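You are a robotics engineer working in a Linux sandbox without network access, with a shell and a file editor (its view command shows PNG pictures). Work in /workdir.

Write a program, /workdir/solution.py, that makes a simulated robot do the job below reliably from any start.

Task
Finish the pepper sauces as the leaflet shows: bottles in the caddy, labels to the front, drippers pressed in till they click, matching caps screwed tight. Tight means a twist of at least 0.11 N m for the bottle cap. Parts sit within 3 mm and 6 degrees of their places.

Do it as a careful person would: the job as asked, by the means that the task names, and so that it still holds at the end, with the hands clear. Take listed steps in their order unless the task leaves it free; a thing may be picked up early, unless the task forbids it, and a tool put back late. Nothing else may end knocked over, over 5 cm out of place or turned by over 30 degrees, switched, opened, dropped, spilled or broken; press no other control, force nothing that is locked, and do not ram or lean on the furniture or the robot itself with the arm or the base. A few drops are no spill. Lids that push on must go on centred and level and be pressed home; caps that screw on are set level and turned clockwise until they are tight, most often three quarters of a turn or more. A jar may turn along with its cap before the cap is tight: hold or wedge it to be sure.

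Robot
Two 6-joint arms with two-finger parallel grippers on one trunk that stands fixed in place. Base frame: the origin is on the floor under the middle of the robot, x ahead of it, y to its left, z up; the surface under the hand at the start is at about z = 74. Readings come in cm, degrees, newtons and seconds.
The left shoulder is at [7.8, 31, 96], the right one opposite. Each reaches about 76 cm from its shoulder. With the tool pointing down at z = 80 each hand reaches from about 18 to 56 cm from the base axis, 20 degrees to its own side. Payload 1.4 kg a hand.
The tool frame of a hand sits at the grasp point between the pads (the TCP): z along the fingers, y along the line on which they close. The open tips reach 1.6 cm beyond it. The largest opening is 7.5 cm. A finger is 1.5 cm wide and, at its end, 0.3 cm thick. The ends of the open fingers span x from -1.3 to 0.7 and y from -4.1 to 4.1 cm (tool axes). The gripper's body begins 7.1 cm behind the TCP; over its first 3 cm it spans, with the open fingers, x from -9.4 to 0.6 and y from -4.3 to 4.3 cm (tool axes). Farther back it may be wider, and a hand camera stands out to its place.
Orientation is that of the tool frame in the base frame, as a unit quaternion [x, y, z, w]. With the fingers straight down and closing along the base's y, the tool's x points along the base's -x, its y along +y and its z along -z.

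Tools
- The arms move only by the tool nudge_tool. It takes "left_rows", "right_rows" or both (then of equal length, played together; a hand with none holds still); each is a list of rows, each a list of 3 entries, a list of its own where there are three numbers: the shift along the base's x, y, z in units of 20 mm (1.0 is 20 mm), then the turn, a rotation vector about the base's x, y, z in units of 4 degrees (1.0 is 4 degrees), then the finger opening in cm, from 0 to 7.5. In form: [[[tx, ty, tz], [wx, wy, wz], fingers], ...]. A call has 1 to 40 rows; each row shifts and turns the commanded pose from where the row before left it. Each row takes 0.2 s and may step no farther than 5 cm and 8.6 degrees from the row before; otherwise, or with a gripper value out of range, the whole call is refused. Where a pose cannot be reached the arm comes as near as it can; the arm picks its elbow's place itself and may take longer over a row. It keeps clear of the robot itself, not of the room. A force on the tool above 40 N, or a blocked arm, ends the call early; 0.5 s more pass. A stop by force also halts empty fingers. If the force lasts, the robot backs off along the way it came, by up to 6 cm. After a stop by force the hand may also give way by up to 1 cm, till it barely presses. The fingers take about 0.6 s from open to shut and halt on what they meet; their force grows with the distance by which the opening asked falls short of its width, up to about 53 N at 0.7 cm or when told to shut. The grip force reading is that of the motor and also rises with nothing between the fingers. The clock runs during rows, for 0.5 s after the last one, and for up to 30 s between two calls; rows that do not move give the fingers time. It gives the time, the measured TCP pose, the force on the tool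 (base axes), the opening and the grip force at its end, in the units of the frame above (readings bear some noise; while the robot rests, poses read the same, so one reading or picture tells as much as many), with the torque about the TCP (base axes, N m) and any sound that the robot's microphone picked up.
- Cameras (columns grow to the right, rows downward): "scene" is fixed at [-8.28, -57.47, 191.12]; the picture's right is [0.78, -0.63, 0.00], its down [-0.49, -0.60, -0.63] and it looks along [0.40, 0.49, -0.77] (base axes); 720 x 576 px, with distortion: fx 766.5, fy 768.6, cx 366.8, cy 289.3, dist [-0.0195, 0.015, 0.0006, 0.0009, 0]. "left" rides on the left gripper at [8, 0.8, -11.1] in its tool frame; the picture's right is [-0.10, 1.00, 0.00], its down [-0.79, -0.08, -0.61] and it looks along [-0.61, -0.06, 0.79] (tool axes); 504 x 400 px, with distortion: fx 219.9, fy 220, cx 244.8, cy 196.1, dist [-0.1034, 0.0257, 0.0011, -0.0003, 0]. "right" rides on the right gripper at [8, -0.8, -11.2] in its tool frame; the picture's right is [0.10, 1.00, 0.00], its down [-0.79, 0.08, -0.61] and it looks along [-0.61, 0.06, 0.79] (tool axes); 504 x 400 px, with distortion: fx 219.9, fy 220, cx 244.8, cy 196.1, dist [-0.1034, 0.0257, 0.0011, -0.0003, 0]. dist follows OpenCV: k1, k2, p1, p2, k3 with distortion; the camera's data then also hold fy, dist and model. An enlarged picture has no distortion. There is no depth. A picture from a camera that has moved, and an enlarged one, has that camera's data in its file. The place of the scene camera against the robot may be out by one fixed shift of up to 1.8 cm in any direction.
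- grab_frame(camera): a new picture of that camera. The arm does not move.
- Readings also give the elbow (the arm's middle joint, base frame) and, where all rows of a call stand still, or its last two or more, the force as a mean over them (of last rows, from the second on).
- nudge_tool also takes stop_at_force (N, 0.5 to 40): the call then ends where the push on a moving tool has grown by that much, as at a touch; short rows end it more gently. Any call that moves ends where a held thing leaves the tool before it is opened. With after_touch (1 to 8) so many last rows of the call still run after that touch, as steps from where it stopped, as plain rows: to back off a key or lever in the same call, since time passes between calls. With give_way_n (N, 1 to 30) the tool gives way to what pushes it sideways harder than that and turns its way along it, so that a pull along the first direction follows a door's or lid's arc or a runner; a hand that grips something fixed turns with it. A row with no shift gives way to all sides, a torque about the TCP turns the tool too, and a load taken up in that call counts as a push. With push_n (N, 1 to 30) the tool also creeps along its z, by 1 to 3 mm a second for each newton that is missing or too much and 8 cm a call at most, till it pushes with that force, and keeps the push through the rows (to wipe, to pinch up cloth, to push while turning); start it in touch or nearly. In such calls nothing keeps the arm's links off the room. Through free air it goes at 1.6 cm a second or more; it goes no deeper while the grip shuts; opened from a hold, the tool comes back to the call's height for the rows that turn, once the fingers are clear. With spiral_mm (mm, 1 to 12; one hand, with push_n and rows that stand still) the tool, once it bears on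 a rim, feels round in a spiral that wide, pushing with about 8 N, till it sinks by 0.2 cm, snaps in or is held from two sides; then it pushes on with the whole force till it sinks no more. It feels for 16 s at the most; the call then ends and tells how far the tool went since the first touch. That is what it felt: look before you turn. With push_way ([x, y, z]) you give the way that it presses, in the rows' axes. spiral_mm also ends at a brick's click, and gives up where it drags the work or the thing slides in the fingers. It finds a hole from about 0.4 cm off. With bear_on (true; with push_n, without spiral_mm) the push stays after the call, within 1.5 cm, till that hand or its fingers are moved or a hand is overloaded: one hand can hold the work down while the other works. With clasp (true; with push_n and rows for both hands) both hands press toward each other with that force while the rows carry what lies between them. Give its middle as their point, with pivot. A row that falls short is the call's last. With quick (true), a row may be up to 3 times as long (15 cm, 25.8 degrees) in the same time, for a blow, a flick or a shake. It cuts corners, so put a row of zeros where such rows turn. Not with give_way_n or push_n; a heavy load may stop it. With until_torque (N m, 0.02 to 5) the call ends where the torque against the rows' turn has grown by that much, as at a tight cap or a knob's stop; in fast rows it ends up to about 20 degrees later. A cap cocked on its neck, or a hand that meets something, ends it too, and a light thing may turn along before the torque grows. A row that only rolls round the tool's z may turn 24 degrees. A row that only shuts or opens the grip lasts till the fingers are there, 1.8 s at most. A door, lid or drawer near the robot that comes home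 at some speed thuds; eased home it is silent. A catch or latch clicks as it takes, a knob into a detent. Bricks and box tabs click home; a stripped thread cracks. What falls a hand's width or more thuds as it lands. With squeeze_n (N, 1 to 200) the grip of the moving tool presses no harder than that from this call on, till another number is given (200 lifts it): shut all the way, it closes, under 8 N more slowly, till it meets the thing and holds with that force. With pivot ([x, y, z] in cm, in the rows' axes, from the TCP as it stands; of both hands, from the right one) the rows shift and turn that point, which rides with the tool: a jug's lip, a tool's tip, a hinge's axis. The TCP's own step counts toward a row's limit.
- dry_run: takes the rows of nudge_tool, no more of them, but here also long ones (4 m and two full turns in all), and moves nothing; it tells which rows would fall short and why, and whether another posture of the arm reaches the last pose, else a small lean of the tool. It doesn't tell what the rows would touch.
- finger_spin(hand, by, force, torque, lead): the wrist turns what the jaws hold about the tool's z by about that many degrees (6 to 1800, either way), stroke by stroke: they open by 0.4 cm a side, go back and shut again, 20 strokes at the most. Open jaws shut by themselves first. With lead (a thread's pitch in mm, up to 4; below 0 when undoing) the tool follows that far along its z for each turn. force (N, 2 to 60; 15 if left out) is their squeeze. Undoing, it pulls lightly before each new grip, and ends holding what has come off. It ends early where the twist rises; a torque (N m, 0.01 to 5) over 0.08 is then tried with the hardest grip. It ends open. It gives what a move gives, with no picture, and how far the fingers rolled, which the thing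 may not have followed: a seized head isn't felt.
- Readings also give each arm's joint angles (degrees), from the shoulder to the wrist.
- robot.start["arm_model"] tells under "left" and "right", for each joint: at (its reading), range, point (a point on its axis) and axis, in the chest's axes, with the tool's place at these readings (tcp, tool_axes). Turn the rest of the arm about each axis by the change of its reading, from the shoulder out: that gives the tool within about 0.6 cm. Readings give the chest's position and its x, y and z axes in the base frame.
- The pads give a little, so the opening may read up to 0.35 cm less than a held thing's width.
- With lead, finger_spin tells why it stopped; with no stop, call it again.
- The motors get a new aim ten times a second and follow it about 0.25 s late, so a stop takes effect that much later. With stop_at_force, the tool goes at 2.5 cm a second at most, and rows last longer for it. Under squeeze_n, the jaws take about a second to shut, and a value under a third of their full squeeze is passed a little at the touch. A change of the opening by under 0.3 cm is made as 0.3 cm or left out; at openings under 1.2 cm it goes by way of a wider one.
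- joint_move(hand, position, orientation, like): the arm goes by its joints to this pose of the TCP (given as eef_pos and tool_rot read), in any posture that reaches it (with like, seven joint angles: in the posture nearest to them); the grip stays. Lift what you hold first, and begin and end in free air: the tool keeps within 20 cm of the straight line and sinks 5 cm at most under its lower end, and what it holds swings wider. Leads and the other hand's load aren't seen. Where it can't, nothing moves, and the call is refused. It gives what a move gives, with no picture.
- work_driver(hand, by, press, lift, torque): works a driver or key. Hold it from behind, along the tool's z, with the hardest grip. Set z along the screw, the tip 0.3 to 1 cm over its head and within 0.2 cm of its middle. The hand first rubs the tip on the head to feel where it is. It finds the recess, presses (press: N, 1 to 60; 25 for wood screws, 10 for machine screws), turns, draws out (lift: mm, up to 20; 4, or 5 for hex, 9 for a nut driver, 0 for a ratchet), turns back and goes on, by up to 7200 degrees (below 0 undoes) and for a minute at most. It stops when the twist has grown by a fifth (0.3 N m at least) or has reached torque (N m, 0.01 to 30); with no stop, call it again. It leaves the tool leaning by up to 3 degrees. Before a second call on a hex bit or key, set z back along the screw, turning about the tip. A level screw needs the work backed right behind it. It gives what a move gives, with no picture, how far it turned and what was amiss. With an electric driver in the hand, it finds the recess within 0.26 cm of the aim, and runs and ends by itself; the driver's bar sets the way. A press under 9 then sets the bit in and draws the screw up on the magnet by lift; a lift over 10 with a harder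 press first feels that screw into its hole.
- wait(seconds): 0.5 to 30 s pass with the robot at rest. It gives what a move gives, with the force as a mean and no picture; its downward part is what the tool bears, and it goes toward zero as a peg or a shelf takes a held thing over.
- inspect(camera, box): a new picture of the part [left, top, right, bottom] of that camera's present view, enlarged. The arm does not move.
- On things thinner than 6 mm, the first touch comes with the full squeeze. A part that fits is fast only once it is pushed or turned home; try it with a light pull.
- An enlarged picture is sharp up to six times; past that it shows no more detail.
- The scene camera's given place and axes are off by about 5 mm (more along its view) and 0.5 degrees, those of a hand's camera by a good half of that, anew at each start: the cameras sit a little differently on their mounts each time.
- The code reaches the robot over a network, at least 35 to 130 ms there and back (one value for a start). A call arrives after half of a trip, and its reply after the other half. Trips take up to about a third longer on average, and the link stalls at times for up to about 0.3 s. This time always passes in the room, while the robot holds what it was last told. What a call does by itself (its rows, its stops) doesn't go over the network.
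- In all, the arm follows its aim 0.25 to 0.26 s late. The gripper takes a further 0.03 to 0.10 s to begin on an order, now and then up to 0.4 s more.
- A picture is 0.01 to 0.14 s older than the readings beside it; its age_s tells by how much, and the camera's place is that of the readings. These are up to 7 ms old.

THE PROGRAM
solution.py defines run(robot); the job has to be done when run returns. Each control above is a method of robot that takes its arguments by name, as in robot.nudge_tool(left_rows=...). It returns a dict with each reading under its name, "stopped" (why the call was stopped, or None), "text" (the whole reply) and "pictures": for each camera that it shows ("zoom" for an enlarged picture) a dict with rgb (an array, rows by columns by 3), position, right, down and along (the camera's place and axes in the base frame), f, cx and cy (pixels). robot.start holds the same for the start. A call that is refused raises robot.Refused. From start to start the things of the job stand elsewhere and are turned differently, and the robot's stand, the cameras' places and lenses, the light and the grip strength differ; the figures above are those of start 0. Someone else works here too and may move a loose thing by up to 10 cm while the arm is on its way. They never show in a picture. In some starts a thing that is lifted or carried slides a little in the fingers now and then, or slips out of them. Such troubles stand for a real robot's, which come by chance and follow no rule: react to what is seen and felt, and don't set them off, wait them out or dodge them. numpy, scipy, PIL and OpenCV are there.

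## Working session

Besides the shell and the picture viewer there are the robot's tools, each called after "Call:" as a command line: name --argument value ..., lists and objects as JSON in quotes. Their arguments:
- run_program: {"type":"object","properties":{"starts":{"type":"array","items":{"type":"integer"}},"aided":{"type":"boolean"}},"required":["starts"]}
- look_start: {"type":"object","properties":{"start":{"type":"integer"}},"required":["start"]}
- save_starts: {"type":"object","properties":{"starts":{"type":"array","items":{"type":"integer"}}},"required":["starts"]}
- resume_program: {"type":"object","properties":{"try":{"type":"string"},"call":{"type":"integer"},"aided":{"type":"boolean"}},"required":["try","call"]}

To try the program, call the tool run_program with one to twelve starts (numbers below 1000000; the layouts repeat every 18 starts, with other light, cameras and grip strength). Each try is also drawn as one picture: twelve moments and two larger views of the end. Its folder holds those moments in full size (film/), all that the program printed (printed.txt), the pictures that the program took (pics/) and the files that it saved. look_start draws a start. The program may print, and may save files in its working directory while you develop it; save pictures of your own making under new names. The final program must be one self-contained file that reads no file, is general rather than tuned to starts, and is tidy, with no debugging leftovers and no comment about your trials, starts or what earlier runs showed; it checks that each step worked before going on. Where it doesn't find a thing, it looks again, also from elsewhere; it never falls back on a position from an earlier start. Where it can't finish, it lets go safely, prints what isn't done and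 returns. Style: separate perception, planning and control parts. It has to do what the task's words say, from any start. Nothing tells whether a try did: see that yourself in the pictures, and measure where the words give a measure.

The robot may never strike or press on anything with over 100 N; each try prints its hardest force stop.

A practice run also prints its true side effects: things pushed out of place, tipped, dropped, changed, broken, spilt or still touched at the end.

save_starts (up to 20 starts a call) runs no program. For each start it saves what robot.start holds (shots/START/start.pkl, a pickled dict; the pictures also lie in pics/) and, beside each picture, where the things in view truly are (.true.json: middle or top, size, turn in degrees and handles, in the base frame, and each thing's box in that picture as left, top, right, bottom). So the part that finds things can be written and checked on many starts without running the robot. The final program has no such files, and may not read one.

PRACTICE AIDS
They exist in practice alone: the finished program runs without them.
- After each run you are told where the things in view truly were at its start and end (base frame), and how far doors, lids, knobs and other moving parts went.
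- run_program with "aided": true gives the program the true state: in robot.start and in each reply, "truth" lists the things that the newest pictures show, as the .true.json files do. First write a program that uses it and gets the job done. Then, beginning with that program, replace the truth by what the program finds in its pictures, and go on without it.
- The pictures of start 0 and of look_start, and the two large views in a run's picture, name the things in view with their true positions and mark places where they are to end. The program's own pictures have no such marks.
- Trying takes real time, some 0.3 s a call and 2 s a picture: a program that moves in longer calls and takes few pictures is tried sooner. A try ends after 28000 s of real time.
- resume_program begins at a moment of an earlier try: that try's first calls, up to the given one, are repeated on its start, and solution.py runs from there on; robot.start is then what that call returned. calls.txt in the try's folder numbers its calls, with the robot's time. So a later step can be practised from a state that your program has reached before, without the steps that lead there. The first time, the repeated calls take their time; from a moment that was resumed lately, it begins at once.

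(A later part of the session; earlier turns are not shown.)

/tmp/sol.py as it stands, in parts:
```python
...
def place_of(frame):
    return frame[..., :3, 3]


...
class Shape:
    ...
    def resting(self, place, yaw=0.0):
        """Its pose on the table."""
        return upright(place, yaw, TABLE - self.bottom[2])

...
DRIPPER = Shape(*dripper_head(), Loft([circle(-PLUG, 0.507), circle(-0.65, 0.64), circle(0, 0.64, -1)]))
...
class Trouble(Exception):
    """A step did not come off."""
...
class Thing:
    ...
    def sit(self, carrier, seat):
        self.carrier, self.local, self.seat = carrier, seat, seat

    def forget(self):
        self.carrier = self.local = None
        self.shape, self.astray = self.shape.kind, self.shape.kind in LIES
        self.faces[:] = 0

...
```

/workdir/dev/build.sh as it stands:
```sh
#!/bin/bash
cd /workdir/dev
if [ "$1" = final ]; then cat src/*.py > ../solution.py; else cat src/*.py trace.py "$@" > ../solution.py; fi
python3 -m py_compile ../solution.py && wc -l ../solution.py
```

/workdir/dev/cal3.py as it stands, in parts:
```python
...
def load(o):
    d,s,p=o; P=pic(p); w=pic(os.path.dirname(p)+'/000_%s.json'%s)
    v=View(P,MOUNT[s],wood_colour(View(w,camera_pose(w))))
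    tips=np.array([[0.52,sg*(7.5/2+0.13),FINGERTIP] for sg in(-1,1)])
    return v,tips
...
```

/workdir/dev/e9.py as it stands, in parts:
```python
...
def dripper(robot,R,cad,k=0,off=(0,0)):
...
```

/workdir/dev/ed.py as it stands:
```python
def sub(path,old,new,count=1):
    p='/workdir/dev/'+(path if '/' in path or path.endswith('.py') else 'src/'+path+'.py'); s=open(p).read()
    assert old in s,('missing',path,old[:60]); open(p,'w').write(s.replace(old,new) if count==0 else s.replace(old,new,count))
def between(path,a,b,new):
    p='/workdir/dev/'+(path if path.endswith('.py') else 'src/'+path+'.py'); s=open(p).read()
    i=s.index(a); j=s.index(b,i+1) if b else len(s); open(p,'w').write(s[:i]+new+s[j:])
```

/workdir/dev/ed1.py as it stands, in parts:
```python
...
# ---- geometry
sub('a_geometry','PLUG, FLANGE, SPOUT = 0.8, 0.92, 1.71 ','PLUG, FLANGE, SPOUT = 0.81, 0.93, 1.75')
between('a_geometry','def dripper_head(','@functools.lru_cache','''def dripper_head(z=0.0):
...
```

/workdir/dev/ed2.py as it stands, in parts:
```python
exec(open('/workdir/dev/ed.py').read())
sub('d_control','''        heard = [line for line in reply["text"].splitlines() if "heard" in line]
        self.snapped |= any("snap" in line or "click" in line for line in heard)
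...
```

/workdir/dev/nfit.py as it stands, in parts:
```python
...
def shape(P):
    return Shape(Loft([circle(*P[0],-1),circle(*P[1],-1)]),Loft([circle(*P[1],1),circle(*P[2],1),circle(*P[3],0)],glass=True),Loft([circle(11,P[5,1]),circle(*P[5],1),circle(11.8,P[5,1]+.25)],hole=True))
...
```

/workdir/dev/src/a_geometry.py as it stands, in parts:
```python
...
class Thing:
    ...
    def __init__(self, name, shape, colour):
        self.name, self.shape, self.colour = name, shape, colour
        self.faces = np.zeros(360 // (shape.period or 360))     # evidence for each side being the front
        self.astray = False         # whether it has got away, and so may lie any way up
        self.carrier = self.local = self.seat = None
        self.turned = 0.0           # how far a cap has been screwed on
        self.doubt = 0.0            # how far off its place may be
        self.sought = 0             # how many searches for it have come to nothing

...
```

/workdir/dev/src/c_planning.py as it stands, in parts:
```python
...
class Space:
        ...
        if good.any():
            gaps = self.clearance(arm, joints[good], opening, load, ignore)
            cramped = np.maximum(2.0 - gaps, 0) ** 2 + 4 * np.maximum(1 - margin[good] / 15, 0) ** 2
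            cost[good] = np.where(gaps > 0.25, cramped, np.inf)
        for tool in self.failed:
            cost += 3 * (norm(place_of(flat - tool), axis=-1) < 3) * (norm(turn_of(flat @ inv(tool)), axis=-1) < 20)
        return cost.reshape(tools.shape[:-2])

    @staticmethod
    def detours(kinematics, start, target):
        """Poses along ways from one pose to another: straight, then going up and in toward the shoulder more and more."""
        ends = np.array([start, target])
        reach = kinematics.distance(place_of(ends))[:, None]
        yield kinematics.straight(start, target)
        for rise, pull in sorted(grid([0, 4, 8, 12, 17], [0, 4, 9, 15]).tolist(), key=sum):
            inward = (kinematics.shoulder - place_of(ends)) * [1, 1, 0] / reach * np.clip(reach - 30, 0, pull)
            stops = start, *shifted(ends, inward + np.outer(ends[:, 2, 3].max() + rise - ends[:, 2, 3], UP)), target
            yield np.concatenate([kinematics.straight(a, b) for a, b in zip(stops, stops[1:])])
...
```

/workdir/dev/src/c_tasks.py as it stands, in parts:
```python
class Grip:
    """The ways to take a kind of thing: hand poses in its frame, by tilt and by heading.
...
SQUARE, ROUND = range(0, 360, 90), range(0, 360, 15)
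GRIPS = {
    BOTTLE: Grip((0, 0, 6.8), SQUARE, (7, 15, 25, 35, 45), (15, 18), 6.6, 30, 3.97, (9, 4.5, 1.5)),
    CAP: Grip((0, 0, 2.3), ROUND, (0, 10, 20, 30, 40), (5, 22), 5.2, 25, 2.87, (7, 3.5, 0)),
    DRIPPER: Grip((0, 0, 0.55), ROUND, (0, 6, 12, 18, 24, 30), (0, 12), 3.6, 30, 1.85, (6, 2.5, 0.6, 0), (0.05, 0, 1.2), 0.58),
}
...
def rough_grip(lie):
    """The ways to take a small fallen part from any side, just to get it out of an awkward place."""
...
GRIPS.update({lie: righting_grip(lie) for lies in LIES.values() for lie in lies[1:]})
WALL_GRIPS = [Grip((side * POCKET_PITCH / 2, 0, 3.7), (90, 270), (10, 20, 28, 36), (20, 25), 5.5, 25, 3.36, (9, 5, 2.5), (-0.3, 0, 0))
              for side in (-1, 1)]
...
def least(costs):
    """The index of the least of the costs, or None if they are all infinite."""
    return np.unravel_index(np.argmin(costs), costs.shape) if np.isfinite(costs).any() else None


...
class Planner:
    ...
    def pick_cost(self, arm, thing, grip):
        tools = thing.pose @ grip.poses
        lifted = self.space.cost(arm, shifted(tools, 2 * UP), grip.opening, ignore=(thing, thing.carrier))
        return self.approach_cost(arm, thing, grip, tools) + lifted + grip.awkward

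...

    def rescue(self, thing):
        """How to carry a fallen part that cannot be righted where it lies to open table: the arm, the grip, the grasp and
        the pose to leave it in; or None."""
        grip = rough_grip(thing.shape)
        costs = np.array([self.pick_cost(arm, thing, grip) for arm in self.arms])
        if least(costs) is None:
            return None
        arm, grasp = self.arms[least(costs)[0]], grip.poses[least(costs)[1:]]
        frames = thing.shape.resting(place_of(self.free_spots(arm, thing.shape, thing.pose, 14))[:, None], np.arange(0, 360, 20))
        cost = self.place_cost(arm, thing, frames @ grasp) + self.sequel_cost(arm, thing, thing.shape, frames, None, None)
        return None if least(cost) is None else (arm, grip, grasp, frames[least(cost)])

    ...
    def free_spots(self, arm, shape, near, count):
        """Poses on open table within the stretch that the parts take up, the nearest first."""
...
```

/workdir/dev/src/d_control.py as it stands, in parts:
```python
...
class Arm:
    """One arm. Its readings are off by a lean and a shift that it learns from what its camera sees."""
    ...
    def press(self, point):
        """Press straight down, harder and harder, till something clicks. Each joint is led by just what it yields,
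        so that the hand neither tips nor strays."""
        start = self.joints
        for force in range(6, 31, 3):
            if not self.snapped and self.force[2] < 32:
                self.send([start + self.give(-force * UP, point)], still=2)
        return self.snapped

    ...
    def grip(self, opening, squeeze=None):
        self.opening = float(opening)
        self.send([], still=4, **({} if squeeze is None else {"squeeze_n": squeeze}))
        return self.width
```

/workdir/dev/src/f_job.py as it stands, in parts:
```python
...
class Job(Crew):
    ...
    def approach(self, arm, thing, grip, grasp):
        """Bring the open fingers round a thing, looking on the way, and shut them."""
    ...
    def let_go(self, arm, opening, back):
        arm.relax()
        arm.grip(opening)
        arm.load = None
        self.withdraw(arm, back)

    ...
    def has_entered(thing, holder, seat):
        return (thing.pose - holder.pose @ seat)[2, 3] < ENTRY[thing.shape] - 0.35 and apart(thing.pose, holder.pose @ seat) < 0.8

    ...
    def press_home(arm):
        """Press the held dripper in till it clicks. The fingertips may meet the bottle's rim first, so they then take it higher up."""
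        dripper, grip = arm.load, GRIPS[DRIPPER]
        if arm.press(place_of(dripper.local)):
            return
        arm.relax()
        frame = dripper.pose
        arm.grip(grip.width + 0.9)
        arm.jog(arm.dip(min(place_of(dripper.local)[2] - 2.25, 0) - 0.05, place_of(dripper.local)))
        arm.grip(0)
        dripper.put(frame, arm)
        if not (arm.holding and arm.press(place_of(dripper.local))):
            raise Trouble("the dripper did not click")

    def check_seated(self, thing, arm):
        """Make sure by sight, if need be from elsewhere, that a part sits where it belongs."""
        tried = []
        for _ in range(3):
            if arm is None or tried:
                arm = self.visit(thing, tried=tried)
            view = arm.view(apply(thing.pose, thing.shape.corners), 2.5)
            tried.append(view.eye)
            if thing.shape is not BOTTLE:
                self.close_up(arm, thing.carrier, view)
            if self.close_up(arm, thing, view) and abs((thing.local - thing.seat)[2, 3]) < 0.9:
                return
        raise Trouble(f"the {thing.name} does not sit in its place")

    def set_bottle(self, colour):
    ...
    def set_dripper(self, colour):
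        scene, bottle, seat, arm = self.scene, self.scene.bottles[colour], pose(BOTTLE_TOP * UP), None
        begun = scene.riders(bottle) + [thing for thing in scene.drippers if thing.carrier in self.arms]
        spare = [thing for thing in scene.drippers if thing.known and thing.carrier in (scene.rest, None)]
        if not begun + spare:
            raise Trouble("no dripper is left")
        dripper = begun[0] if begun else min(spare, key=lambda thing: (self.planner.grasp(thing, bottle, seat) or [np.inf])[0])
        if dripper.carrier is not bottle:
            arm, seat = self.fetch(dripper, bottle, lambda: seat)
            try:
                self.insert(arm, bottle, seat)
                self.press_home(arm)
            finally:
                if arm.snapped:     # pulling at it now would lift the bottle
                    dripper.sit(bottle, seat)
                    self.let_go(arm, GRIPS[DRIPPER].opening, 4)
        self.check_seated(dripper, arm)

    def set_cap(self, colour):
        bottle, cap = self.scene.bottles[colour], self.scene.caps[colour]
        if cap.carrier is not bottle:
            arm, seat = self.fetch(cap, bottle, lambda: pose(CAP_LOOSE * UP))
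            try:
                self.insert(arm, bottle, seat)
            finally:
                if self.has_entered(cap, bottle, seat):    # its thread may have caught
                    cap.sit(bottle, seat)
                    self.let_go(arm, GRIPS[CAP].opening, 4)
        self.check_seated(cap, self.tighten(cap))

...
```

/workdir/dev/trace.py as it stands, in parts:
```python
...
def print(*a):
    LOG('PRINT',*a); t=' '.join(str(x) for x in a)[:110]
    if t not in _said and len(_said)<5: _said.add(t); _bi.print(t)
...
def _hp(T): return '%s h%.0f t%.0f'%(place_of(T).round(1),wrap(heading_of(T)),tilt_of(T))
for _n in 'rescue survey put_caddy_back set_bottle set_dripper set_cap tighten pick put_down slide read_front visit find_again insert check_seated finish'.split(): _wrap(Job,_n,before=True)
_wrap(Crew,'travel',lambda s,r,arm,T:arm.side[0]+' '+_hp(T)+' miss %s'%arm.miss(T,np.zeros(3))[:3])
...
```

```bash
cd /workdir/dev; cp -r src src_old14; cat > /tmp/e.py <<'EOF'
exec(open('/workdir/dev/ed.py').read())
sub('a_geometry','''        self.turned = 0.0 ''','''        self.clicked = False        # whether a dripper has been heard to go home
        self.turned = 0.0 ''')
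sub('c_tasks','''WALL_GRIPS = [''','''SPOUT_GRIP = Grip((0, 0, 1.3), ROUND, (0, 6, 12, 18, 24), (0, 12), 3.6, 30, 0.7, (6, 2.5, 0.6), (0.1, 0, 2.05), 0.5, play=1.0)
WALL_GRIPS = [''')
between('c_tasks','''        grip = rough_grip(thing.shape)
''','''        frames = thing.shape.resting(place_of(self.free_spots(arm, thing.shape, thing.pose''','''        grip = rough_grip(thing.shape)
        choice = self.easiest(thing, grip)
        if choice is None:
            return None
        arm, grasp = choice
''')
sub('c_tasks','''    def rescue(self, thing):''','''    def easiest(self, thing, grip):
        """The arm and the grasp with which a grip on a thing comes easiest; or None."""
        best = least(np.array([self.pick_cost(arm, thing, grip) for arm in self.arms]))
        return best and (self.arms[best[0]], grip.poses[best[1:]])

    def rescue(self, thing):''')
sub('d_control','''        for force in range(6, 31, 3):
            if not self.snapped and self.force[2] < 32:''','''        for force in range(6, 43, 3):
            if not self.snapped and self.force[2] < 33:''')
between('f_job','''    @staticmethod
    def press_home(arm):''','    def check_seated(','''    def press_home(self, dripper):
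        """Press a dripper that stands loose in its bottle till it clicks. The fingers close round its spout, so that their
        tips bear on its flange and cannot slide past. Gives the arm that did."""
        choice = self.planner.easiest(dripper, SPOUT_GRIP)
        if choice is None:
            raise Trouble("the dripper is out of reach for pressing")
        arm, grasp = choice
        arm.snapped = False
        try:
            self.approach(arm, dripper, SPOUT_GRIP, grasp)
            arm.press(place_of(inv(grasp)))
            self.let_go(arm, SPOUT_GRIP.opening, 4)
        finally:
            dripper.clicked = arm.snapped
        if not dripper.clicked:
            raise Trouble("the dripper did not click")
        return arm

''')
sub('f_job','''                return
        raise Trouble(f"the {thing.name} does not sit in its place")''','''                return
        if thing.shape is DRIPPER and not thing.clicked:
            thing.forget()
        raise Trouble(f"the {thing.name} does not sit in its place")''')
between('f_job','''                self.press_home(arm)
''','    def set_cap(','''                arm.press(place_of(dripper.local))
            finally:
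                if arm.snapped or self.has_entered(dripper, bottle, seat):     # pulling at it now might lift the bottle
                    dripper.sit(bottle, seat)
                    dripper.clicked = arm.snapped
                    self.let_go(arm, GRIPS[DRIPPER].opening, 4)
            if dripper.carrier is not bottle:
                raise Trouble("the dripper slid off its bottle")
        self.check_seated(dripper, arm)
        if not dripper.clicked:
            self.check_seated(dripper, self.press_home(dripper))

''')
sub('trace.py',"'rescue survey","'press_home rescue survey")
EOF
python3 /tmp/e.py; cat > exp_spout.py <<'EOF'

# ---- experiment: skip the first press, so that the spout press has to do it; stop before the caps ----
_p0=Arm.press
def _p1(s,p):
    if s.load is not None and abs(s.robot.start['left_eef_pos'][0]-_KEEP)>0.005: return False
    return _p0(s,p)
Arm.press=_p1
class _End(Exception): pass
def _cap(self,c): raise _End
Job.set_cap=_cap
_run1=run
def run(robot):
    try: _run1(robot)
    except _End: _bi.print('DRIPPERS DONE')
EOF
python3 - <<'EOF'
import json
print(json.load(open('/workdir/runs/045_start173/pics/000_left.json'))['position'])
EOF
head -3 ../runs/045_start173/printed.txt; ls ../runs/045_start173 | grep -v "^[kv][0-9]"; sed -i 's/^from PIL.*//' /dev/null; sed -i 's/abs(s.robot.start.*0.005/not _keep(s)/' exp_spout.py; cat >> exp_spout.py <<'EOF'
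def _keep(s): return norm(np.array(s.robot.start['pictures']['left']['position'])-_KEEP)<0.05
EOF
python3 - <<'EOF'
import json
open('/workdir/dev/exp_spout.py','a').write('_KEEP=np.array(%s)\n'%json.load(open('/workdir/runs/045_start173/pics/000_left.json'))['position'])
EOF
cat exp_spout.py; ./build.sh exp_spout.py
```

```text
[22.34, 39.84, 107.88]
Starting over: the yellow bottle slid in the fingers
Starting over: the dripper did not click
Starting over: not found: dripper
calls.txt
film
film.png
log.txt
pics
printed.txt
solution.py

# ---- experiment: skip the first press, so that the spout press has to do it; stop before the caps ----
_p0=Arm.press
def _p1(s,p):
    if s.load is not None and not _keep(s): return False
    return _p0(s,p)
Arm.press=_p1
class _End(Exception): pass
def _cap(self,c): raise _End
Job.set_cap=_cap
_run1=run
def run(robot):
    try: _run1(robot)
    except _End: _bi.print('DRIPPERS DONE')
def _keep(s): return norm(np.array(s.robot.start['pictures']['left']['position'])-_KEEP)<0.05
_KEEP=np.array([22.34, 39.84, 107.88])
2488 ../solution.pysed: couldn't edit /dev/null: not a regular file
```

Call:
run_program --starts '[173,169,172,175,176,180,164]' --aided true

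```text
start 173: the program ran to its end; ended at 627 s after 375 calls; force stops 0; side effects: none; picture: runs/046_start173/film.png
truly, at the start (base frame, cm): sauce caddy middle [50.3, -7.9, 76.0], turned -124.0 degrees; pepper sauce bottle middle [47.6, 14.1, 79.9], turned -55.0 degrees; pepper sauce bottle middle [43.3, 25.2, 79.9], turned -43.0 degrees; pepper sauce bottle middle [34.5, 7.0, 79.9], turned -58.0 degrees; dripper middle [41.6, -26.8, 76.0], turned -99.0 degrees; bottle cap middle [56.4, -43.3, 75.7], turned -8.0 degrees; dripper middle [40.8, -31.8, 76.0], turned -99.0 degrees; bottle cap middle [53.6, -24.3, 75.7], turned -94.0 degrees; dripper middle [40.0, -36.7, 76.0], turned -99.0 degrees; bottle cap middle [59.4, -25.7, 75.7], turned -94.0 degrees; dripper rest middle [40.8, -31.8, 74.8], turned -99.0 degrees; measuring cup middle [35.0, -66.0, 93.6], turned -90.0 degrees; rice jar middle [46.5, -68.0, 99.2], turned -80.0 degrees
truly, at the end (base frame, cm): sauce caddy middle [37.7, -11.0, 76.0], turned -123.0 degrees; pepper sauce bottle middle [41.7, -4.8, 80.9], turned -122.0 degrees; pepper sauce bottle middle [37.6, -11.0, 80.9], turned -122.0 degrees; pepper sauce bottle middle [33.6, -17.4, 80.9], turned -123.0 degrees; dripper middle [41.7, -4.8, 87.3], turned 116.0 degrees; bottle cap middle [56.4, -43.3, 75.7], turned -8.0 degrees; dripper middle [37.6, -11.0, 87.3], turned -152.0 degrees; bottle cap middle [53.6, -24.3, 75.7], turned -94.0 degrees; dripper middle [33.6, -17.4, 87.3], turned -148.0 degrees; bottle cap middle [59.4, -25.7, 75.7], turned -94.0 degrees; dripper rest middle [40.7, -31.8, 74.8], turned -100.0 degrees; leaflet middle [76.6, -27.0, 87.3], turned 90.0 degrees; leaflet middle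 [76.8, 21.6, 87.3], turned -91.0 degrees
wall 710 cpu 103 fits 134
DRIPPERS DONE

start 169: the program ran to its end; ended at 898 s after 489 calls; force stops 0; side effects: none; picture: runs/046_start169/film.png
truly, at the start (base frame, cm): sauce caddy middle [48.8, -4.9, 76.0], turned 22.0 degrees; pepper sauce bottle middle [55.1, 19.3, 79.9], turned 91.0 degrees; pepper sauce bottle middle [56.7, 27.0, 79.9], turned 74.0 degrees; pepper sauce bottle middle [39.6, 17.3, 79.9], turned -137.0 degrees; dripper middle [39.6, -17.8, 76.0], turned -87.0 degrees; bottle cap middle [55.2, -35.9, 75.7], turned -104.0 degrees; dripper middle [39.9, -22.8, 76.0], turned -87.0 degrees; bottle cap middle [59.1, -19.8, 75.7], turned -162.0 degrees; dripper middle [40.2, -27.8, 76.0], turned -87.0 degrees; bottle cap middle [61.0, -26.2, 75.7], turned -112.0 degrees; dripper rest middle [39.9, -22.8, 74.8], turned -87.0 degrees; measuring cup middle [35.0, -61.0, 93.6], turned -90.0 degrees
truly, at the end (base frame, cm): sauce caddy middle [38.7, -1.5, 76.0], turned 60.0 degrees; pepper sauce bottle middle [34.9, -8.0, 80.9], turned 61.0 degrees; pepper sauce bottle middle [38.7, -1.4, 80.9], turned 60.0 degrees; pepper sauce bottle middle [42.5, 5.0, 80.9], turned 59.0 degrees; dripper middle [42.5, 5.0, 87.3], turned -140.0 degrees; bottle cap middle [55.2, -35.9, 75.7], turned -104.0 degrees; dripper middle [38.7, -1.4, 87.3], turned -85.0 degrees; bottle cap middle [59.1, -19.8, 75.7], turned -162.0 degrees; dripper middle [34.9, -8.0, 87.3], turned -149.0 degrees; bottle cap middle [61.0, -26.2, 75.7], turned -112.0 degrees; measuring cup middle [35.0, -61.0, 93.6], turned -90.0 degrees; dripper rest middle [40.2, -22.6, 74.8], turned -86.0 degrees; lid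 middle [46.5, -63.0, 107.7], turned -80.0 degrees; rice jar middle [46.5, -63.0, 99.2], turned -80.0 degrees; leaflet middle [75.4, 28.4, 87.3], turned -81.0 degrees
truly, parts that move: rice cooker heat dial turns from 210 (shut) to 0 (open) degrees: 210 at the start, 210 to 210 on the way, 210 at the end
Starting over: the right arm was stopped: stopped in row 5 (right hand): the arm was blocked; the commanded po
wall 933 cpu 131 fits 170
DRIPPERS DONE

start 172: the program ran to its end; ended at 644 s after 363 calls; force stops 0; side effects: none; picture: runs/046_start172/film.png
truly, at the start (base frame, cm): sauce caddy middle [38.6, 0.4, 76.0], turned -122.0 degrees; pepper sauce bottle middle [48.6, 16.8, 79.9], turned -62.0 degrees; pepper sauce bottle middle [41.7, 32.3, 79.9], turned -3.0 degrees; pepper sauce bottle middle [38.0, 19.3, 79.9], turned -22.0 degrees; dripper middle [33.6, -19.1, 76.0], turned -119.0 degrees; bottle cap middle [46.5, -32.9, 75.7], turned 74.0 degrees; dripper middle [31.2, -23.5, 76.0], turned -119.0 degrees; bottle cap middle [45.5, -21.2, 75.7], turned -55.0 degrees; dripper middle [28.7, -27.9, 76.0], turned -119.0 degrees; bottle cap middle [57.0, -24.6, 75.7], turned -92.0 degrees; dripper rest middle [31.2, -23.5, 74.8], turned -119.0 degrees; measuring cup middle [30.0, -61.0, 93.6], turned -90.0 degrees; leaflet middle [71.6, -22.0, 87.3], turned 90.0 degrees; leaflet middle [67.4, 28.7, 87.3], turned -83.0 degrees; rice jar middle [41.5, -63.0, 99.2], turned -80.0 degrees
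truly, at the end (base frame, cm): sauce caddy middle [38.6, 0.4, 76.0], turned -122.0 degrees; pepper sauce bottle middle [42.5, 6.7, 80.9], turned -121.0 degrees; pepper sauce bottle middle [38.6, 0.4, 80.9], turned -123.0 degrees; pepper sauce bottle middle [34.6, -5.9, 80.9], turned -122.0 degrees; dripper middle [38.6, 0.4, 87.3], turned -109.0 degrees; bottle cap middle [46.5, -32.9, 75.7], turned 74.0 degrees; dripper middle [42.5, 6.7, 87.3], turned -140.0 degrees; bottle cap middle [45.5, -21.2, 75.7], turned -55.0 degrees; dripper middle [34.6, -5.9, 87.3], turned -134.0 degrees; bottle cap middle [57.0, -24.6, 75.7], turned -92.0 degrees; dripper rest middle [31.5, -23.3, 74.8], turned -120.0 degrees; leaflet middle [67.4, 28.7, 87.3], turned -83.0 degrees; leaflet middle [71.6, -22.0, 87.3], turned 90.0 degrees
truly, parts that move: rice cooker heat dial turns from 210 (shut) to 0 (open) degrees: 210 at the start, 210 to 210 on the way, 210 at the end
wall 697 cpu 112 fits 145
DRIPPERS DONE

start 175: the program ran to its end; ended at 727 s after 415 calls; force stops 0; side effects: none; picture: runs/046_start175/film.png
truly, at the start (base frame, cm): sauce caddy middle [39.3, 2.7, 76.0], turned -105.0 degrees; pepper sauce bottle middle [45.4, 22.7, 79.9], turned -55.0 degrees; pepper sauce bottle middle [45.4, 29.8, 79.9], turned 30.0 degrees; pepper sauce bottle middle [31.8, 22.5, 79.9], turned -76.0 degrees; dripper middle [34.8, -20.4, 76.0], turned -99.0 degrees; bottle cap middle [43.6, -32.8, 75.7], turned -32.0 degrees; dripper middle [34.1, -25.3, 76.0], turned -99.0 degrees; bottle cap middle [56.2, -9.0, 75.7], turned -93.0 degrees; dripper middle [33.3, -30.3, 76.0], turned -99.0 degrees; bottle cap middle [50.6, -16.8, 75.7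], turned -156.0 degrees; dripper rest middle [34.1, -25.3, 74.8], turned -99.0 degrees; measuring cup middle [30.0, -56.0, 93.6], turned -90.0 degrees; rice jar middle [41.5, -58.0, 99.2], turned -80.0 degrees; lid middle [41.5, -58.0, 107.7], turned -80.0 degrees
truly, at the end (base frame, cm): sauce caddy middle [29.4, 2.6, 76.0], turned -108.0 degrees; pepper sauce bottle middle [31.7, 9.8, 80.9], turned -108.0 degrees; pepper sauce bottle middle [29.5, 2.7, 80.9], turned -108.0 degrees; pepper sauce bottle middle [27.1, -4.4, 80.9], turned -109.0 degrees; dripper middle [29.5, 2.7, 87.3], turned -127.0 degrees; bottle cap middle [43.6, -32.8, 75.7], turned -32.0 degrees; dripper middle [31.7, 9.8, 87.3], turned -20.0 degrees; bottle cap middle [56.2, -9.0, 75.7], turned -93.0 degrees; dripper middle [27.1, -4.4, 87.3], turned -124.0 degrees; bottle cap middle [50.6, -16.8, 75.7], turned -156.0 degrees; measuring cup middle [30.0, -56.0, 93.6], turned -90.0 degrees; dripper rest middle [34.0, -25.7, 74.8], turned -99.0 degrees; rice jar middle [41.5, -58.0, 99.2], turned -80.0 degrees; lid middle [41.5, -58.0, 107.7], turned -80.0 degrees; rice cooker heat dial middle [52.3, -65.0, 96.2], turned to 210.0 degrees (shut 210.0, open 0.0)
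truly, parts that move: rice cooker heat dial turns from 210 (shut) to 0 (open) degrees: 210 at the start, 210 to 210 on the way, 210 at the end
Starting over: the green cap has been moved
Starting over: the caddy is not where it was
wall 792 cpu 128 fits 156
DRIPPERS DONE

start 176: the program ran to its end; ended at 868 s after 503 calls; force stops 0; side effects: none; picture: runs/046_start176/film.png
truly, at the start (base frame, cm): sauce caddy middle [47.1, 9.3, 76.0], turned -56.0 degrees; pepper sauce bottle middle [59.4, 31.4, 79.9], turned -96.0 degrees; pepper sauce bottle middle [40.6, 37.1, 79.9], turned -21.0 degrees; pepper sauce bottle middle [39.4, 29.3, 79.9], turned -78.0 degrees; dripper middle [48.1, -12.5, 76.0], turned -96.0 degrees; bottle cap middle [58.9, -25.7, 75.7], turned -108.0 degrees; dripper middle [47.6, -17.5, 76.0], turned -96.0 degrees; bottle cap middle [54.3, -9.4, 75.7], turned -92.0 degrees; dripper middle [47.1, -22.4, 76.0], turned -96.0 degrees; bottle cap middle [66.2, -9.0, 75.7], turned 75.0 degrees; measuring cup middle [40.0, -51.0, 93.6], turned -90.0 degrees; rice jar middle [51.5, -53.0, 99.2], turned -80.0 degrees; rice cooker heat dial middle [62.3, -60.0, 96.2], turned to 210.0 degrees (shut 210.0, open 0.0); dripper rest middle [47.6, -17.5, 74.8], turned -96.0 degrees
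truly, at the end (base frame, cm): sauce caddy middle [42.4, 3.9, 76.0], turned -64.0 degrees; pepper sauce bottle middle [39.1, 10.6, 80.9], turned -64.0 degrees; pepper sauce bottle middle [42.4, 3.9, 80.9], turned -64.0 degrees; pepper sauce bottle middle [45.6, -2.8, 80.9], turned -65.0 degrees; dripper middle [45.6, -2.8, 87.3], turned 89.0 degrees; bottle cap middle [58.9, -25.7, 75.7], turned -108.0 degrees; dripper middle [42.4, 3.9, 87.3], turned -136.0 degrees; bottle cap middle [54.3, -9.4, 75.7], turned -92.0 degrees; dripper middle [39.1, 10.6, 87.3], turned 40.0 degrees; bottle cap middle [66.2, -9.0, 75.7], turned 75.0 degrees; dripper rest middle [47.5, -17.5, 74.8], turned -97.0 degrees; leaflet middle [81.6, -12.0, 87.3], turned 90.0 degrees
truly, parts that move: rice cooker heat dial turns from 210 (shut) to 0 (open) degrees: 210 at the start, 210 to 210 on the way, 210 at the end
Starting over: the dripper does not go into its place
wall 907 cpu 124 fits 171
DRIPPERS DONE

start 180: the program ran to its end; ended at 685 s after 384 calls; force stops 0; side effects: none; picture: runs/046_start180/film.png
truly, at the start (base frame, cm): sauce caddy middle [53.3, 5.8, 76.0], turned -143.0 degrees; pepper sauce bottle middle [61.3, 22.7, 79.9], turned -89.0 degrees; pepper sauce bottle middle [56.2, 29.8, 79.9], turned -5.0 degrees; pepper sauce bottle middle [38.8, 23.2, 79.9], turned 38.0 degrees; dripper middle [43.1, -17.9, 76.0], turned -104.0 degrees; bottle cap middle [51.5, -32.0, 75.7], turned -103.0 degrees; dripper middle [41.9, -22.8, 76.0], turned -104.0 degrees; bottle cap middle [54.6, -17.1, 75.7], turned -71.0 degrees; dripper middle [40.6, -27.6, 76.0], turned -104.0 degrees; bottle cap middle [66.3, -12.5, 75.7], turned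 -101.0 degrees; dripper rest middle [41.9, -22.8, 74.8], turned -104.0 degrees; measuring cup middle [40.0, -56.0, 93.6], turned -90.0 degrees
truly, at the end (base frame, cm): sauce caddy middle [39.7, 2.3, 76.0], turned -96.0 degrees; pepper sauce bottle middle [40.5, 9.8, 80.9], turned -96.0 degrees; pepper sauce bottle middle [39.7, 2.4, 80.9], turned -97.0 degrees; pepper sauce bottle middle [38.8, -5.1, 80.9], turned -96.0 degrees; dripper middle [39.7, 2.4, 87.3], turned -140.0 degrees; bottle cap middle [51.5, -32.0, 75.7], turned -103.0 degrees; dripper middle [38.8, -5.1, 87.3], turned 157.0 degrees; bottle cap middle [54.6, -17.1, 75.7], turned -71.0 degrees; dripper middle [40.5, 9.8, 87.3], turned 28.0 degrees; bottle cap middle [66.3, -12.5, 75.7], turned -101.0 degrees; measuring cup middle [40.0, -56.0, 93.6], turned -90.0 degrees; dripper rest middle [41.5, -22.9, 74.8], turned -104.0 degrees; rice jar middle [51.5, -58.0, 99.2], turned -80.0 degrees; lid middle [51.5, -58.0, 107.7], turned -80.0 degrees
truly, parts that move: rice cooker heat dial turns from 210 (shut) to 0 (open) degrees: 210 at the start, 210 to 210 on the way, 210 at the end
wall 725 cpu 121 fits 147
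DRIPPERS DONE

start 164: the program ran to its end; ended at 790 s after 439 calls; force stops 0; side effects: none; picture: runs/046_start164/film.png
truly, at the start (base frame, cm): sauce caddy middle [44.1, 3.1, 76.0], turned -82.0 degrees; pepper sauce bottle middle [53.9, 20.7, 79.9], turned -107.0 degrees; pepper sauce bottle middle [34.4, 43.4, 79.9], turned 8.0 degrees; pepper sauce bottle middle [31.2, 15.7, 79.9], turned 115.0 degrees; dripper middle [36.0, -14.9, 76.0], turned -77.0 degrees; bottle cap middle [38.5, -35.2, 75.7], turned 87.0 degrees; dripper middle [37.2, -19.8, 76.0], turned -77.0 degrees; bottle cap middle [57.7, -13.0, 75.7], turned -68.0 degrees; dripper middle [38.3, -24.7, 76.0], turned -77.0 degrees; bottle cap middle [56.7, -24.6, 75.7], turned -64.0 degrees; dripper rest middle [37.2, -19.8, 74.8], turned -77.0 degrees; measuring cup middle [30.0, -56.0, 93.6], turned -90.0 degrees; rice jar middle [41.5, -58.0, 99.2], turned -80.0 degrees
truly, at the end (base frame, cm): sauce caddy middle [43.6, 1.0, 76.0], turned -67.0 degrees; pepper sauce bottle middle [40.5, 8.0, 80.9], turned -67.0 degrees; pepper sauce bottle middle [43.6, 1.1, 80.9], turned -67.0 degrees; pepper sauce bottle middle [46.6, -5.9, 80.9], turned -67.0 degrees; dripper middle [40.5, 8.0, 87.3], turned -45.0 degrees; bottle cap middle [38.5, -35.2, 75.7], turned 87.0 degrees; dripper middle [43.6, 1.1, 87.3], turned -139.0 degrees; bottle cap middle [57.7, -13.0, 75.7], turned -68.0 degrees; dripper middle [46.6, -5.9, 87.3], turned -141.0 degrees; bottle cap middle [56.7, -24.6, 75.7], turned -64.0 degrees; measuring cup middle [30.0, -56.0, 93.6], turned -90.0 degrees; dripper rest middle [36.6, -18.6, 74.8], turned -74.0 degrees; rice jar middle [41.5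, -58.0, 99.2], turned -80.0 degrees; lid middle [41.5, -58.0, 107.7], turned -80.0 degrees; leaflet middle [71.6, -17.0, 87.3], turned 90.0 degrees; leaflet middle [71.5, 31.9, 87.3], turned -88.0 degrees
truly, parts that move: rice cooker heat dial turns from 210 (shut) to 0 (open) degrees: 210 at the start, 210 to 210 on the way, 210 at the end
Starting over: the dripper stands elsewhere than planned for
wall 820 cpu 125 fits 150
DRIPPERS DONE
```

```bash
cd /workdir/runs; for d in 046*; do echo $d; grep "press_home\|PRESS\|RECOVER\|grip (0, 30) -> [01]\.[0-79]" $d/log.txt | cut -c1-150 | grep -v press_home; done; echo; n=$(grep -n "RECOVER" 046_start169/log.txt | head -1 | cut -d: -f1); sed -n "$((n-14)),$((n+6))p" 046_start169/log.txt | cut -c1-190
```

```text
046_start164
[220 422] RECOVER the dripper stands elsewhere than planned for ['attempt:2302', 'set_dripper:2196', 'fetch:2021', 'pick:1931', 'approach:1913']
[295 574]     grip (0, 30) -> 0.66 at [40.4  7.2 89.9] h65 t0
[304 588]     PRESS True calls 9 F [ 0.7  0.6 22.9] moved [-0.63  0.23 -0.94  0.92  1.55 -0.23] t0
[370 711]     grip (0, 30) -> 0.77 at [46.  -7.5 89.9] h39 t18
[374 717]     PRESS True calls 4 F [ 0.6 -0.8 14.9] moved [-0.04 -0.19 -0.26 -0.51  0.2  -0.32] t18
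[428 805]     grip (0, 30) -> 0.77 at [43.3 -0.6 90.1] h-69 t12
[435 815]     PRESS True calls 7 F [ 2.  -0.4 20.2] moved [-0.43  0.14 -1.04  0.66  1.36 -0.13] t12
046_start169
[295 598]     grip (0, 30) -> 0.62 at [34.4 -7.2 90.1] h118 t1
[302 608]     PRESS True calls 7 F [ 0.3  0.  20.2] moved [-0.17  0.09 -0.43  0.21  0.55 -0.01] t1
[355 705]     grip (0, 30) -> 0.77 at [39.2 -1.1 89.9] h-61 t1
[361 714]     PRESS True calls 6 F [-1.9 -1.2 17.1] moved [-0.22 -0.22 -0.63 -0.79  0.48  0.02] t1
[418 817] RECOVER the right arm was stopped: stopped in row 5 (right hand): the arm was blocked; the commanded pose is now the measured one ['attempt:
[481 923]     grip (0, 30) -> 0.56 at [42.4  6.1 90.3] h-29 t12
[485 928]     PRESS True calls 4 F [ 1.2 -0.2 15.9] moved [-0.02  0.14 -0.25  0.38  0.15  0.17] t12
046_start172
[230 448]     grip (0, 30) -> 0.58 at [34.7 -6.4 90.3] h-63 t1
[235 456]     PRESS True calls 5 F [ 0.6  0.5 15.8] moved [-0.04 -0.15 -0.31 -0.57 -0.06  0.15] t1
[288 563]     grip (0, 30) -> 0.55 at [43.   7.5 90.3] h-33 t12
[294 573]     PRESS True calls 6 F [-0.7 -0.5 19.3] moved [-0.08  0.05 -0.24 -0.12  0.4   0.1 ] t12
[353 684]     grip (0, 30) -> 0.76 at [38.6  0.5 90.2] h26 t12
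[359 692]     PRESS True calls 6 F [ 0.8  1.2 19.4] moved [-0.05 -0.22 -0.49 -0.68  0.32  0.03] t12
046_start173
[244 467]     PRESS False calls 13 F [-2.4 -1.1 34.5] moved [-0.2  -0.01 -0.92 -0.35  0.86  0.  ] t3
[258 492]     grip (0, 30) -> 0.70 at [ 34.6 -16.5  89.9] h58 t0
[266 506]     PRESS True calls 8 F [ 0.2 -1.2 21.5] moved [-0.05  0.12 -0.33  0.08  0.31 -0.  ] t0
[322 614]     PRESS True calls 7 F [-2.1 -0.9 20.6] moved [ 0.09  0.18 -0.47  0.11  0.03 -0.  ] t3
[371 704]     PRESS True calls 4 F [ 0.2 -0.7 14.3] moved [-0.06 -0.02 -0.32  0.13  0.45 -0.16] t2
046_start175
[42 55] RECOVER the green cap has been moved ['attempt:2302', 'survey:1879', 'visit:1853', 'look:1833']
[73 112] RECOVER the caddy is not where it was ['attempt:2302', 'set_bottle:2178', 'fetch:2006', 'bring_caddy_near:2063', 'slide:2037', 'approach:1917
[255 502]     grip (0, 30) -> 0.75 at [24.8 -6.4 89.9] h-171 t1
[263 514]     PRESS True calls 8 F [ 0.2 -3.  22.4] moved [-0.66  0.27 -0.92  1.07  1.73 -0.11] t1
[330 653]     grip (0, 30) -> 0.72 at [30.5  8.3 90. ] h-155 t1
[337 662]     PRESS True calls 7 F [ 2.1 -1.8 17.3] moved [-0.64  0.06 -0.61  0.06  1.66  0.09] t1
[403 776]     grip (0, 30) -> 0.63 at [28.   1.  90.1] h-156 t1
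[411 787]     PRESS True calls 8 F [-0.7 -1.4 22.5] moved [-0.7   0.24 -0.86  0.76  1.69  0.11] t1
046_start176
[309 586] RECOVER the dripper does not go into its place ['attempt:2302', 'set_dripper:2198', 'insert:2139']
[356 664]     grip (0, 30) -> 0.68 at [39.5 10.6 90.1] h-35 t6
[362 672]     PRESS True calls 6 F [-0.5  1.7 19.3] moved [-0.06 -0.11 -0.18  0.08  0.21 -0.26] t6
[425 786]     grip (0, 30) -> 0.72 at [42.8  4.2 90.1] h-34 t12
[430 793]     PRESS True calls 5 F [ 1.  -0.8 16.9] moved [-0.13 -0.03 -0.3   0.19  0.54 -0.14] t12
[492 894]     grip (0, 30) -> 0.74 at [45.7 -2.6 89.9] h23 t12
[499 903]     PRESS True calls 7 F [-1.2 -1.7 21.1] moved [-0.33  0.04 -0.64 -0.54  0.83  0.33] t12
046_start180
[251 490]     grip (0, 30) -> 0.74 at [40.7  9.7 89.9] h-37 t6
[255 496]     PRESS True calls 4 F [ 0.3 -0.4 14.9] moved [-0.04  0.04 -0.25 -0.14  0.29  0.02] t6
[317 617]     grip (0, 30) -> 0.63 at [38.8 -5.5 90.1] h-5 t13
[322 624]     PRESS True calls 5 F [ 0.3  1.  16.9] moved [-0.12 -0.14 -0.3  -0.44  0.36 -0.07] t13
[375 713]     grip (0, 30) -> 0.63 at [39.8  2.1 90.2] h-50 t12
[380 720]     PRESS True calls 5 F [ 2.1  0.7 17. ] moved [-0.08  0.06 -0.32  0.15  0.31 -0.02] t12

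[384 758]     read_faces [  0.   -11.89]
[392 772]   v141 close dripper held True sh 0.95 n 145 moved [ 0.01  0.01 -0.  ] turn [-0.2 -0.1  0. ] tilt 0.6 local [0.12 0.05 2.08]
[392 772]   v142 close red bottle  True sh 0.91 n 258 moved [0.18 0.23 0.19] turn [ 0.1  0.1 -0.1] tilt 0.2 local [ 7.79 -0.03  1.19]
[392 772]     HOVER dripper h1.80 False calls 8 at entry [-0.37 -0.04] z 1.85 tilt 0.6
[404 796]   v143 close dripper held True sh 0.95 n 159 moved [0.01 0.02 0.12] turn [ 1.2 -1.5 -0.1] tilt 1.5 local [0.08 0.05 1.97]
[404 796]   v144 close red bottle  True sh 0.89 n 263 moved [ 0.2  -0.09 -0.05] turn [ 0.1 -0.1  0.2] tilt 0.2 local [ 7.82 -0.25  1.14]
[404 796]     HOVER dripper h0.90 False calls 12 at entry [0.   0.17] z 0.80 tilt 1.5
[414 811]     settle missed [-0.13  0.01  0.01 -0.27  1.29  0.  ]
[415 812]   v145 close dripper held True sh 0.94 n 160 moved [-0.   -0.01  0.02] turn [-0.3  0.   0.1] tilt 1.2 local [0.08 0.05 1.95]
[415 812]   v146 close red bottle  True sh 0.87 n 247 moved [0.18 0.23 0.14] turn [0.2 0.  0.3] tilt 0.4 local [ 8.11 -0.29  1.28]
[415 812]     HOVER dripper h0.45 False calls 11 at entry [-0.17 -0.11] z 0.32 tilt 1.2
[418 816]     reply stopped in row 5 (right hand): the arm was blocked; the commanded pose [] force [-0.7 -0.5 -0.2] width 1.82
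[418 816]     ENTERED dripper False [0.93 0.91 3.82] tilt 6.3
[418 817] PRINT Starting over: the right arm was stopped: stopped in row 5 (right hand): the arm was blocked; the commanded pose is now the measured one
[418 817] RECOVER the right arm was stopped: stopped in row 5 (right hand): the arm was blocked; the commanded pose is now the measured one ['attempt:2302', 'set_dripper:2198', 'insert:2131'
[420 819] set_dripper red
[420 819] put_down right red bottle 
[420 824]     stopover L0 [31.54 11.63 74.81] 0 short 0
[421 832]     travel r [31.3 11.5 80.2] h15 t11 miss [-0.28 -0.37 -1.21]
[422 833]   v147 close dripper held True sh 0.94 n 207 moved [-0.02 -0.01  0.07] turn [-0.9  2.9  0.1] tilt 1.0 local [0.08 0.05 1.88]
[427 842]     grip (3.6,) -> 3.62 at [31.3 11.4 76.7] h15 t14
```

```bash
cd /workdir/runs; n=$(grep -n "RECOVER" 046_start176/log.txt | head -1 | cut -d: -f1); sed -n "$((n-42)),$((n+2))p" 046_start176/log.txt | cut -c1-170; echo; n=$(grep -n "RECOVER" 046_start164/log.txt | head -1 | cut -d: -f1); sed -n "$((n-10)),$((n+12))p" 046_start164/log.txt | cut -c1-170
```

```text
[225 461]     settle missed [-0.43 -0.46 -0.16 -1.11  1.29 -0.53]
[226 462]   v87 close dripper held True sh 0.94 n 139 moved [ 0.   -0.    0.01] turn [-0.5  0.3  0. ] tilt 1.3 local [0.23 0.04 1.95]
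[226 462]   v88 close green bottle  True sh 0.91 n 256 moved [ 0.13  0.04 -0.01] turn [ 0.1 -0.2  0.3] tilt 0.7 local [ 7.4  -0.2   1.18]
[226 462]     HOVER dripper h0.45 False calls 12 at entry [0.51 0.  ] z 0.64 tilt 1.3
[230 467]   v89 close dripper held True sh 0.94 n 153 moved [ 0.  0. -0.] turn [0. 0. 0.] tilt 0.3 local [0.23 0.04 1.95]
[230 467]   v90 close green bottle  True sh 0.93 n 256 moved [-0.   -0.03 -0.16] turn [-0.3  0.   0.4] tilt 0.5 local [ 7.38 -0.19  1.02]
[230 467]     HOVER dripper h0.45 True calls 4 at entry [ 0.01 -0.02] z 0.62 tilt 0.3
[234 473]     SINK dripper want 1.43 got 1.40 calls 4 F [-3.1 -4.7  0.4]
[236 475]   v91 close dripper held True sh 0.95 n 138 moved [-0. -0.  0.] turn [ 0. -0.  0.] tilt 1.2 local [0.23 0.04 1.95]
[236 475]   v92 close green bottle  True sh 0.89 n 254 moved [-0.12  0.01  0.01] turn [-0.   0.2 -0.1] tilt 0.6 local [ 7.44 -0.08  1.03]
[236 475]     ENTERED dripper False [0.55 0.55 1.4 ] tilt 1.2
[243 486]   v93 close dripper held True sh 0.95 n 150 moved [ 0.    0.   -0.01] turn [-0.1 -0.   0. ] tilt 0.6 local [0.23 0.04 1.96]
[243 486]   v94 close green bottle  True sh 0.89 n 247 moved [ 0.06 -0.05 -0.08] turn [-0.1 -0.1  0. ] tilt 0.5 local [ 7.37 -0.12  0.94]
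[243 486]     HOVER dripper h0.45 True calls 6 at entry [-0.02  0.06] z 0.82 tilt 0.6
[247 492]     SINK dripper want 1.63 got 1.50 calls 4 F [1.3 3.  7.1]
[249 495]   v95 close dripper held True sh 0.95 n 163 moved [-0.01 -0.01  0.01] turn [ 0.  0. -0.] tilt 0.9 local [0.24 0.04 1.95]
[249 495]   v96 close green bottle  True sh 0.90 n 250 moved [0.11 0.02 0.01] turn [-0.2  0.1 -0.2] tilt 0.5 local [ 7.34 -0.23  0.96]
[249 495]     ENTERED dripper False [0.08 0.1  0.68] tilt 0.9
[260 513]     settle missed [-0.19 -0.22 -0.84 -0.51  0.48  0.23]
[261 514]   v97 close dripper held True sh 0.95 n 139 moved [ 0.   -0.    0.02] turn [-0.7  0.5  0. ] tilt 0.5 local [0.23 0.03 1.93]
[261 514]   v98 close green bottle  True sh 0.87 n 249 moved [-0.12 -0.05  0.16] turn [ 0.3 -0.1  0.3] tilt 0.5 local [ 7.34 -0.1   1.12]
[261 514]     HOVER dripper h0.45 False calls 11 at entry [ 0.36 -0.05] z 1.14 tilt 0.5
[270 526]   v99 close dripper held True sh 0.94 n 151 moved [-0.  0. -0.] turn [ 0.1  0.1 -0. ] tilt 0.5 local [0.23 0.04 1.93]
[270 526]   v100 close green bottle  True sh 0.89 n 246 moved [-0.06 -0.07 -0.16] turn [-0.  -0.  -0.3] tilt 0.5 local [ 7.3  -0.02  0.96]
[270 527]     HOVER dripper h0.45 True calls 9 at entry [ 0.07 -0.01] z 0.82 tilt 0.5
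[277 538]     SINK dripper want 1.63 got 1.56 calls 7 F [-4.  -3.7  1.3]
[279 541]   v101 close dripper held True sh 0.94 n 151 moved [-0. -0.  0.] turn [-0.1 -0.1 -0. ] tilt 0.5 local [0.23 0.04 1.93]
[279 541]   v102 close green bottle  True sh 0.87 n 234 moved [0.12 0.1  0.07] turn [-0.1  0.4  0.3] tilt 0.8 local [ 7.34 -0.17  1.04]
[279 541]     ENTERED dripper False [0.12 0.15 0.76] tilt 0.5
[290 558]   v103 close dripper held True sh 0.97 n 158 moved [0. 0. 0.] turn [ 0.  0. -0.] tilt 0.5 local [0.23 0.04 1.93]
[290 558]   v104 close green bottle  True sh 0.91 n 254 moved [-0.11 -0.05  0.02] turn [ 0.2 -0.3  0.1] tilt 0.6 local [ 7.34 -0.05  1.06]
[290 558]     HOVER dripper h0.45 False calls 10 at entry [ 0.11 -0.07] z 0.27 tilt 0.5
[300 572]     settle missed [-0.02  0.08 -0.21 -0.43  0.18  0.28]
[301 573]   v105 close dripper held True sh 0.95 n 147 moved [ 0. -0. -0.] turn [-0.  0.  0.] tilt 0.8 local [0.23 0.03 1.93]
[301 573]   v106 close green bottle  True sh 0.88 n 245 moved [-0.08 -0.01 -0.07] turn [0.1 0.2 0.1] tilt 0.8 local [7.36 0.03 0.98]
[301 573]     HOVER dripper h0.45 True calls 11 at entry [-0.05 -0.08] z 0.74 tilt 0.8
[306 581]     SINK dripper want 1.55 got 0.92 calls 5 F [0.7 1.9 7. ]
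[308 583]   v107 close dripper held True sh 0.95 n 169 moved [-0.01 -0.    0.  ] turn [0.1 0.1 0. ] tilt 1.2 local [0.24 0.04 1.92]
[308 584]   v108 close green bottle  True sh 0.86 n 217 moved [ 0.11 -0.07  0.  ] turn [-0.1 -0.2 -0. ] tilt 0.5 local [ 7.25 -0.04  0.99]
[308 584]     ENTERED dripper False [-0.13 -0.25  0.81] tilt 1.2
[309 586]     ENTERED dripper False [-0.16 -0.35  1.18] tilt 1.0
[309 586] PRINT Starting over: the dripper does not go into its place
[309 586] RECOVER the dripper does not go into its place ['attempt:2302', 'set_dripper:2198', 'insert:2139']
[312 590] set_dripper green
[312 591] insert right green bottle 

[217 402]   v76 close green bottle  True sh 0.97 n 216 moved [-0.12  0.12  0.03] turn [-0.1  0.5 -0.2] tilt 0.5 local [7.65 0.07 1.03]
[217 402] set_dripper green
[217 404]     grasp 2.8 right [ 38.3 -25.   77.4] h104 t18
[217 405]     grasp 2.8 right [ 37.1 -20.1  77.4] h104 t18
[217 408]     grasp 0.6 left [ 35.8 -15.   77.3] h29 t6
[217 410]     grasp 0.6 left [ 35.8 -15.   77.3] h29 t6
[217 410] pick left dripper 
[219 421]     travel l [ 35.2 -15.3  83.3] h29 t6 miss [ 0.01  0.04 -0.52]
[220 422]   v77 examine l dripper rest r3.0 sc 0.82 sh 0.84 n 171 at [ 36.18 -21.91  73.85] moved [-0.86 -2.1  -0.05] yaw 100.8 tilt 3.2 err [-0.7  6.3  0.6 -0.1  0.2 -0.
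[220 422] PRINT Starting over: the dripper stands elsewhere than planned for
[220 422] RECOVER the dripper stands elsewhere than planned for ['attempt:2302', 'set_dripper:2196', 'fetch:2021', 'pick:1931', 'approach:1913']
[225 428] set_dripper green
[225 431]     grasp 2.8 right [ 37.1 -27.1  77.4] h101 t18
[225 432]     grasp 2.8 right [ 36.2 -22.1  77.4] h101 t18
[225 435]     grasp 1.2 left [ 35.1 -16.7  77.3] h-64 t12
[225 437]     grasp 1.2 left [ 35.1 -16.7  77.3] h-64 t12
[225 437] pick left dripper 
[228 449]     travel l [ 34.6 -15.6  83.2] h-64 t12 miss [ 0.12  0.5  -0.56]
[229 450]   v78 examine l dripper rest r3.0 sc 1.00 sh 0.99 n 111 at [ 35.95 -22.48  74.68] moved [-0.2  -0.66  0.79] yaw 100.8 tilt 0.5 err [-0.9  6.3  0.6 -0.   0.3 -0.
[238 459]   v79 examine l dripper rest r0.6 sc 1.00 sh 0.99 n 137 at [ 35.96 -22.7   74.61] moved [-0.02 -0.32  0.14] yaw 100.5 tilt 0.4 err [-0.8  6.5  0.7  0.   0.4 -0.
[239 459]   v80 close dripper  True sh 0.97 n 254 moved [ 0.07 -0.09 -0.15] turn [-0.2  0.4 -0.3] tilt 0.5 local [ 4.9  -0.05  1.45]
[249 479]   v81 close dripper  True sh 0.97 n 265 moved [-0.03 -0.08 -0.12] turn [ 0.   0.1 -0.3] tilt 0.6 local [ 4.82 -0.01  1.33]
[258 497]   v82 close dripper  True sh 0.98 n 261 moved [ 0.25 -0.41  0.01] turn [-0.2 -0.  -0.2] tilt 0.6 local [ 4.38 -0.18  1.33]
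```

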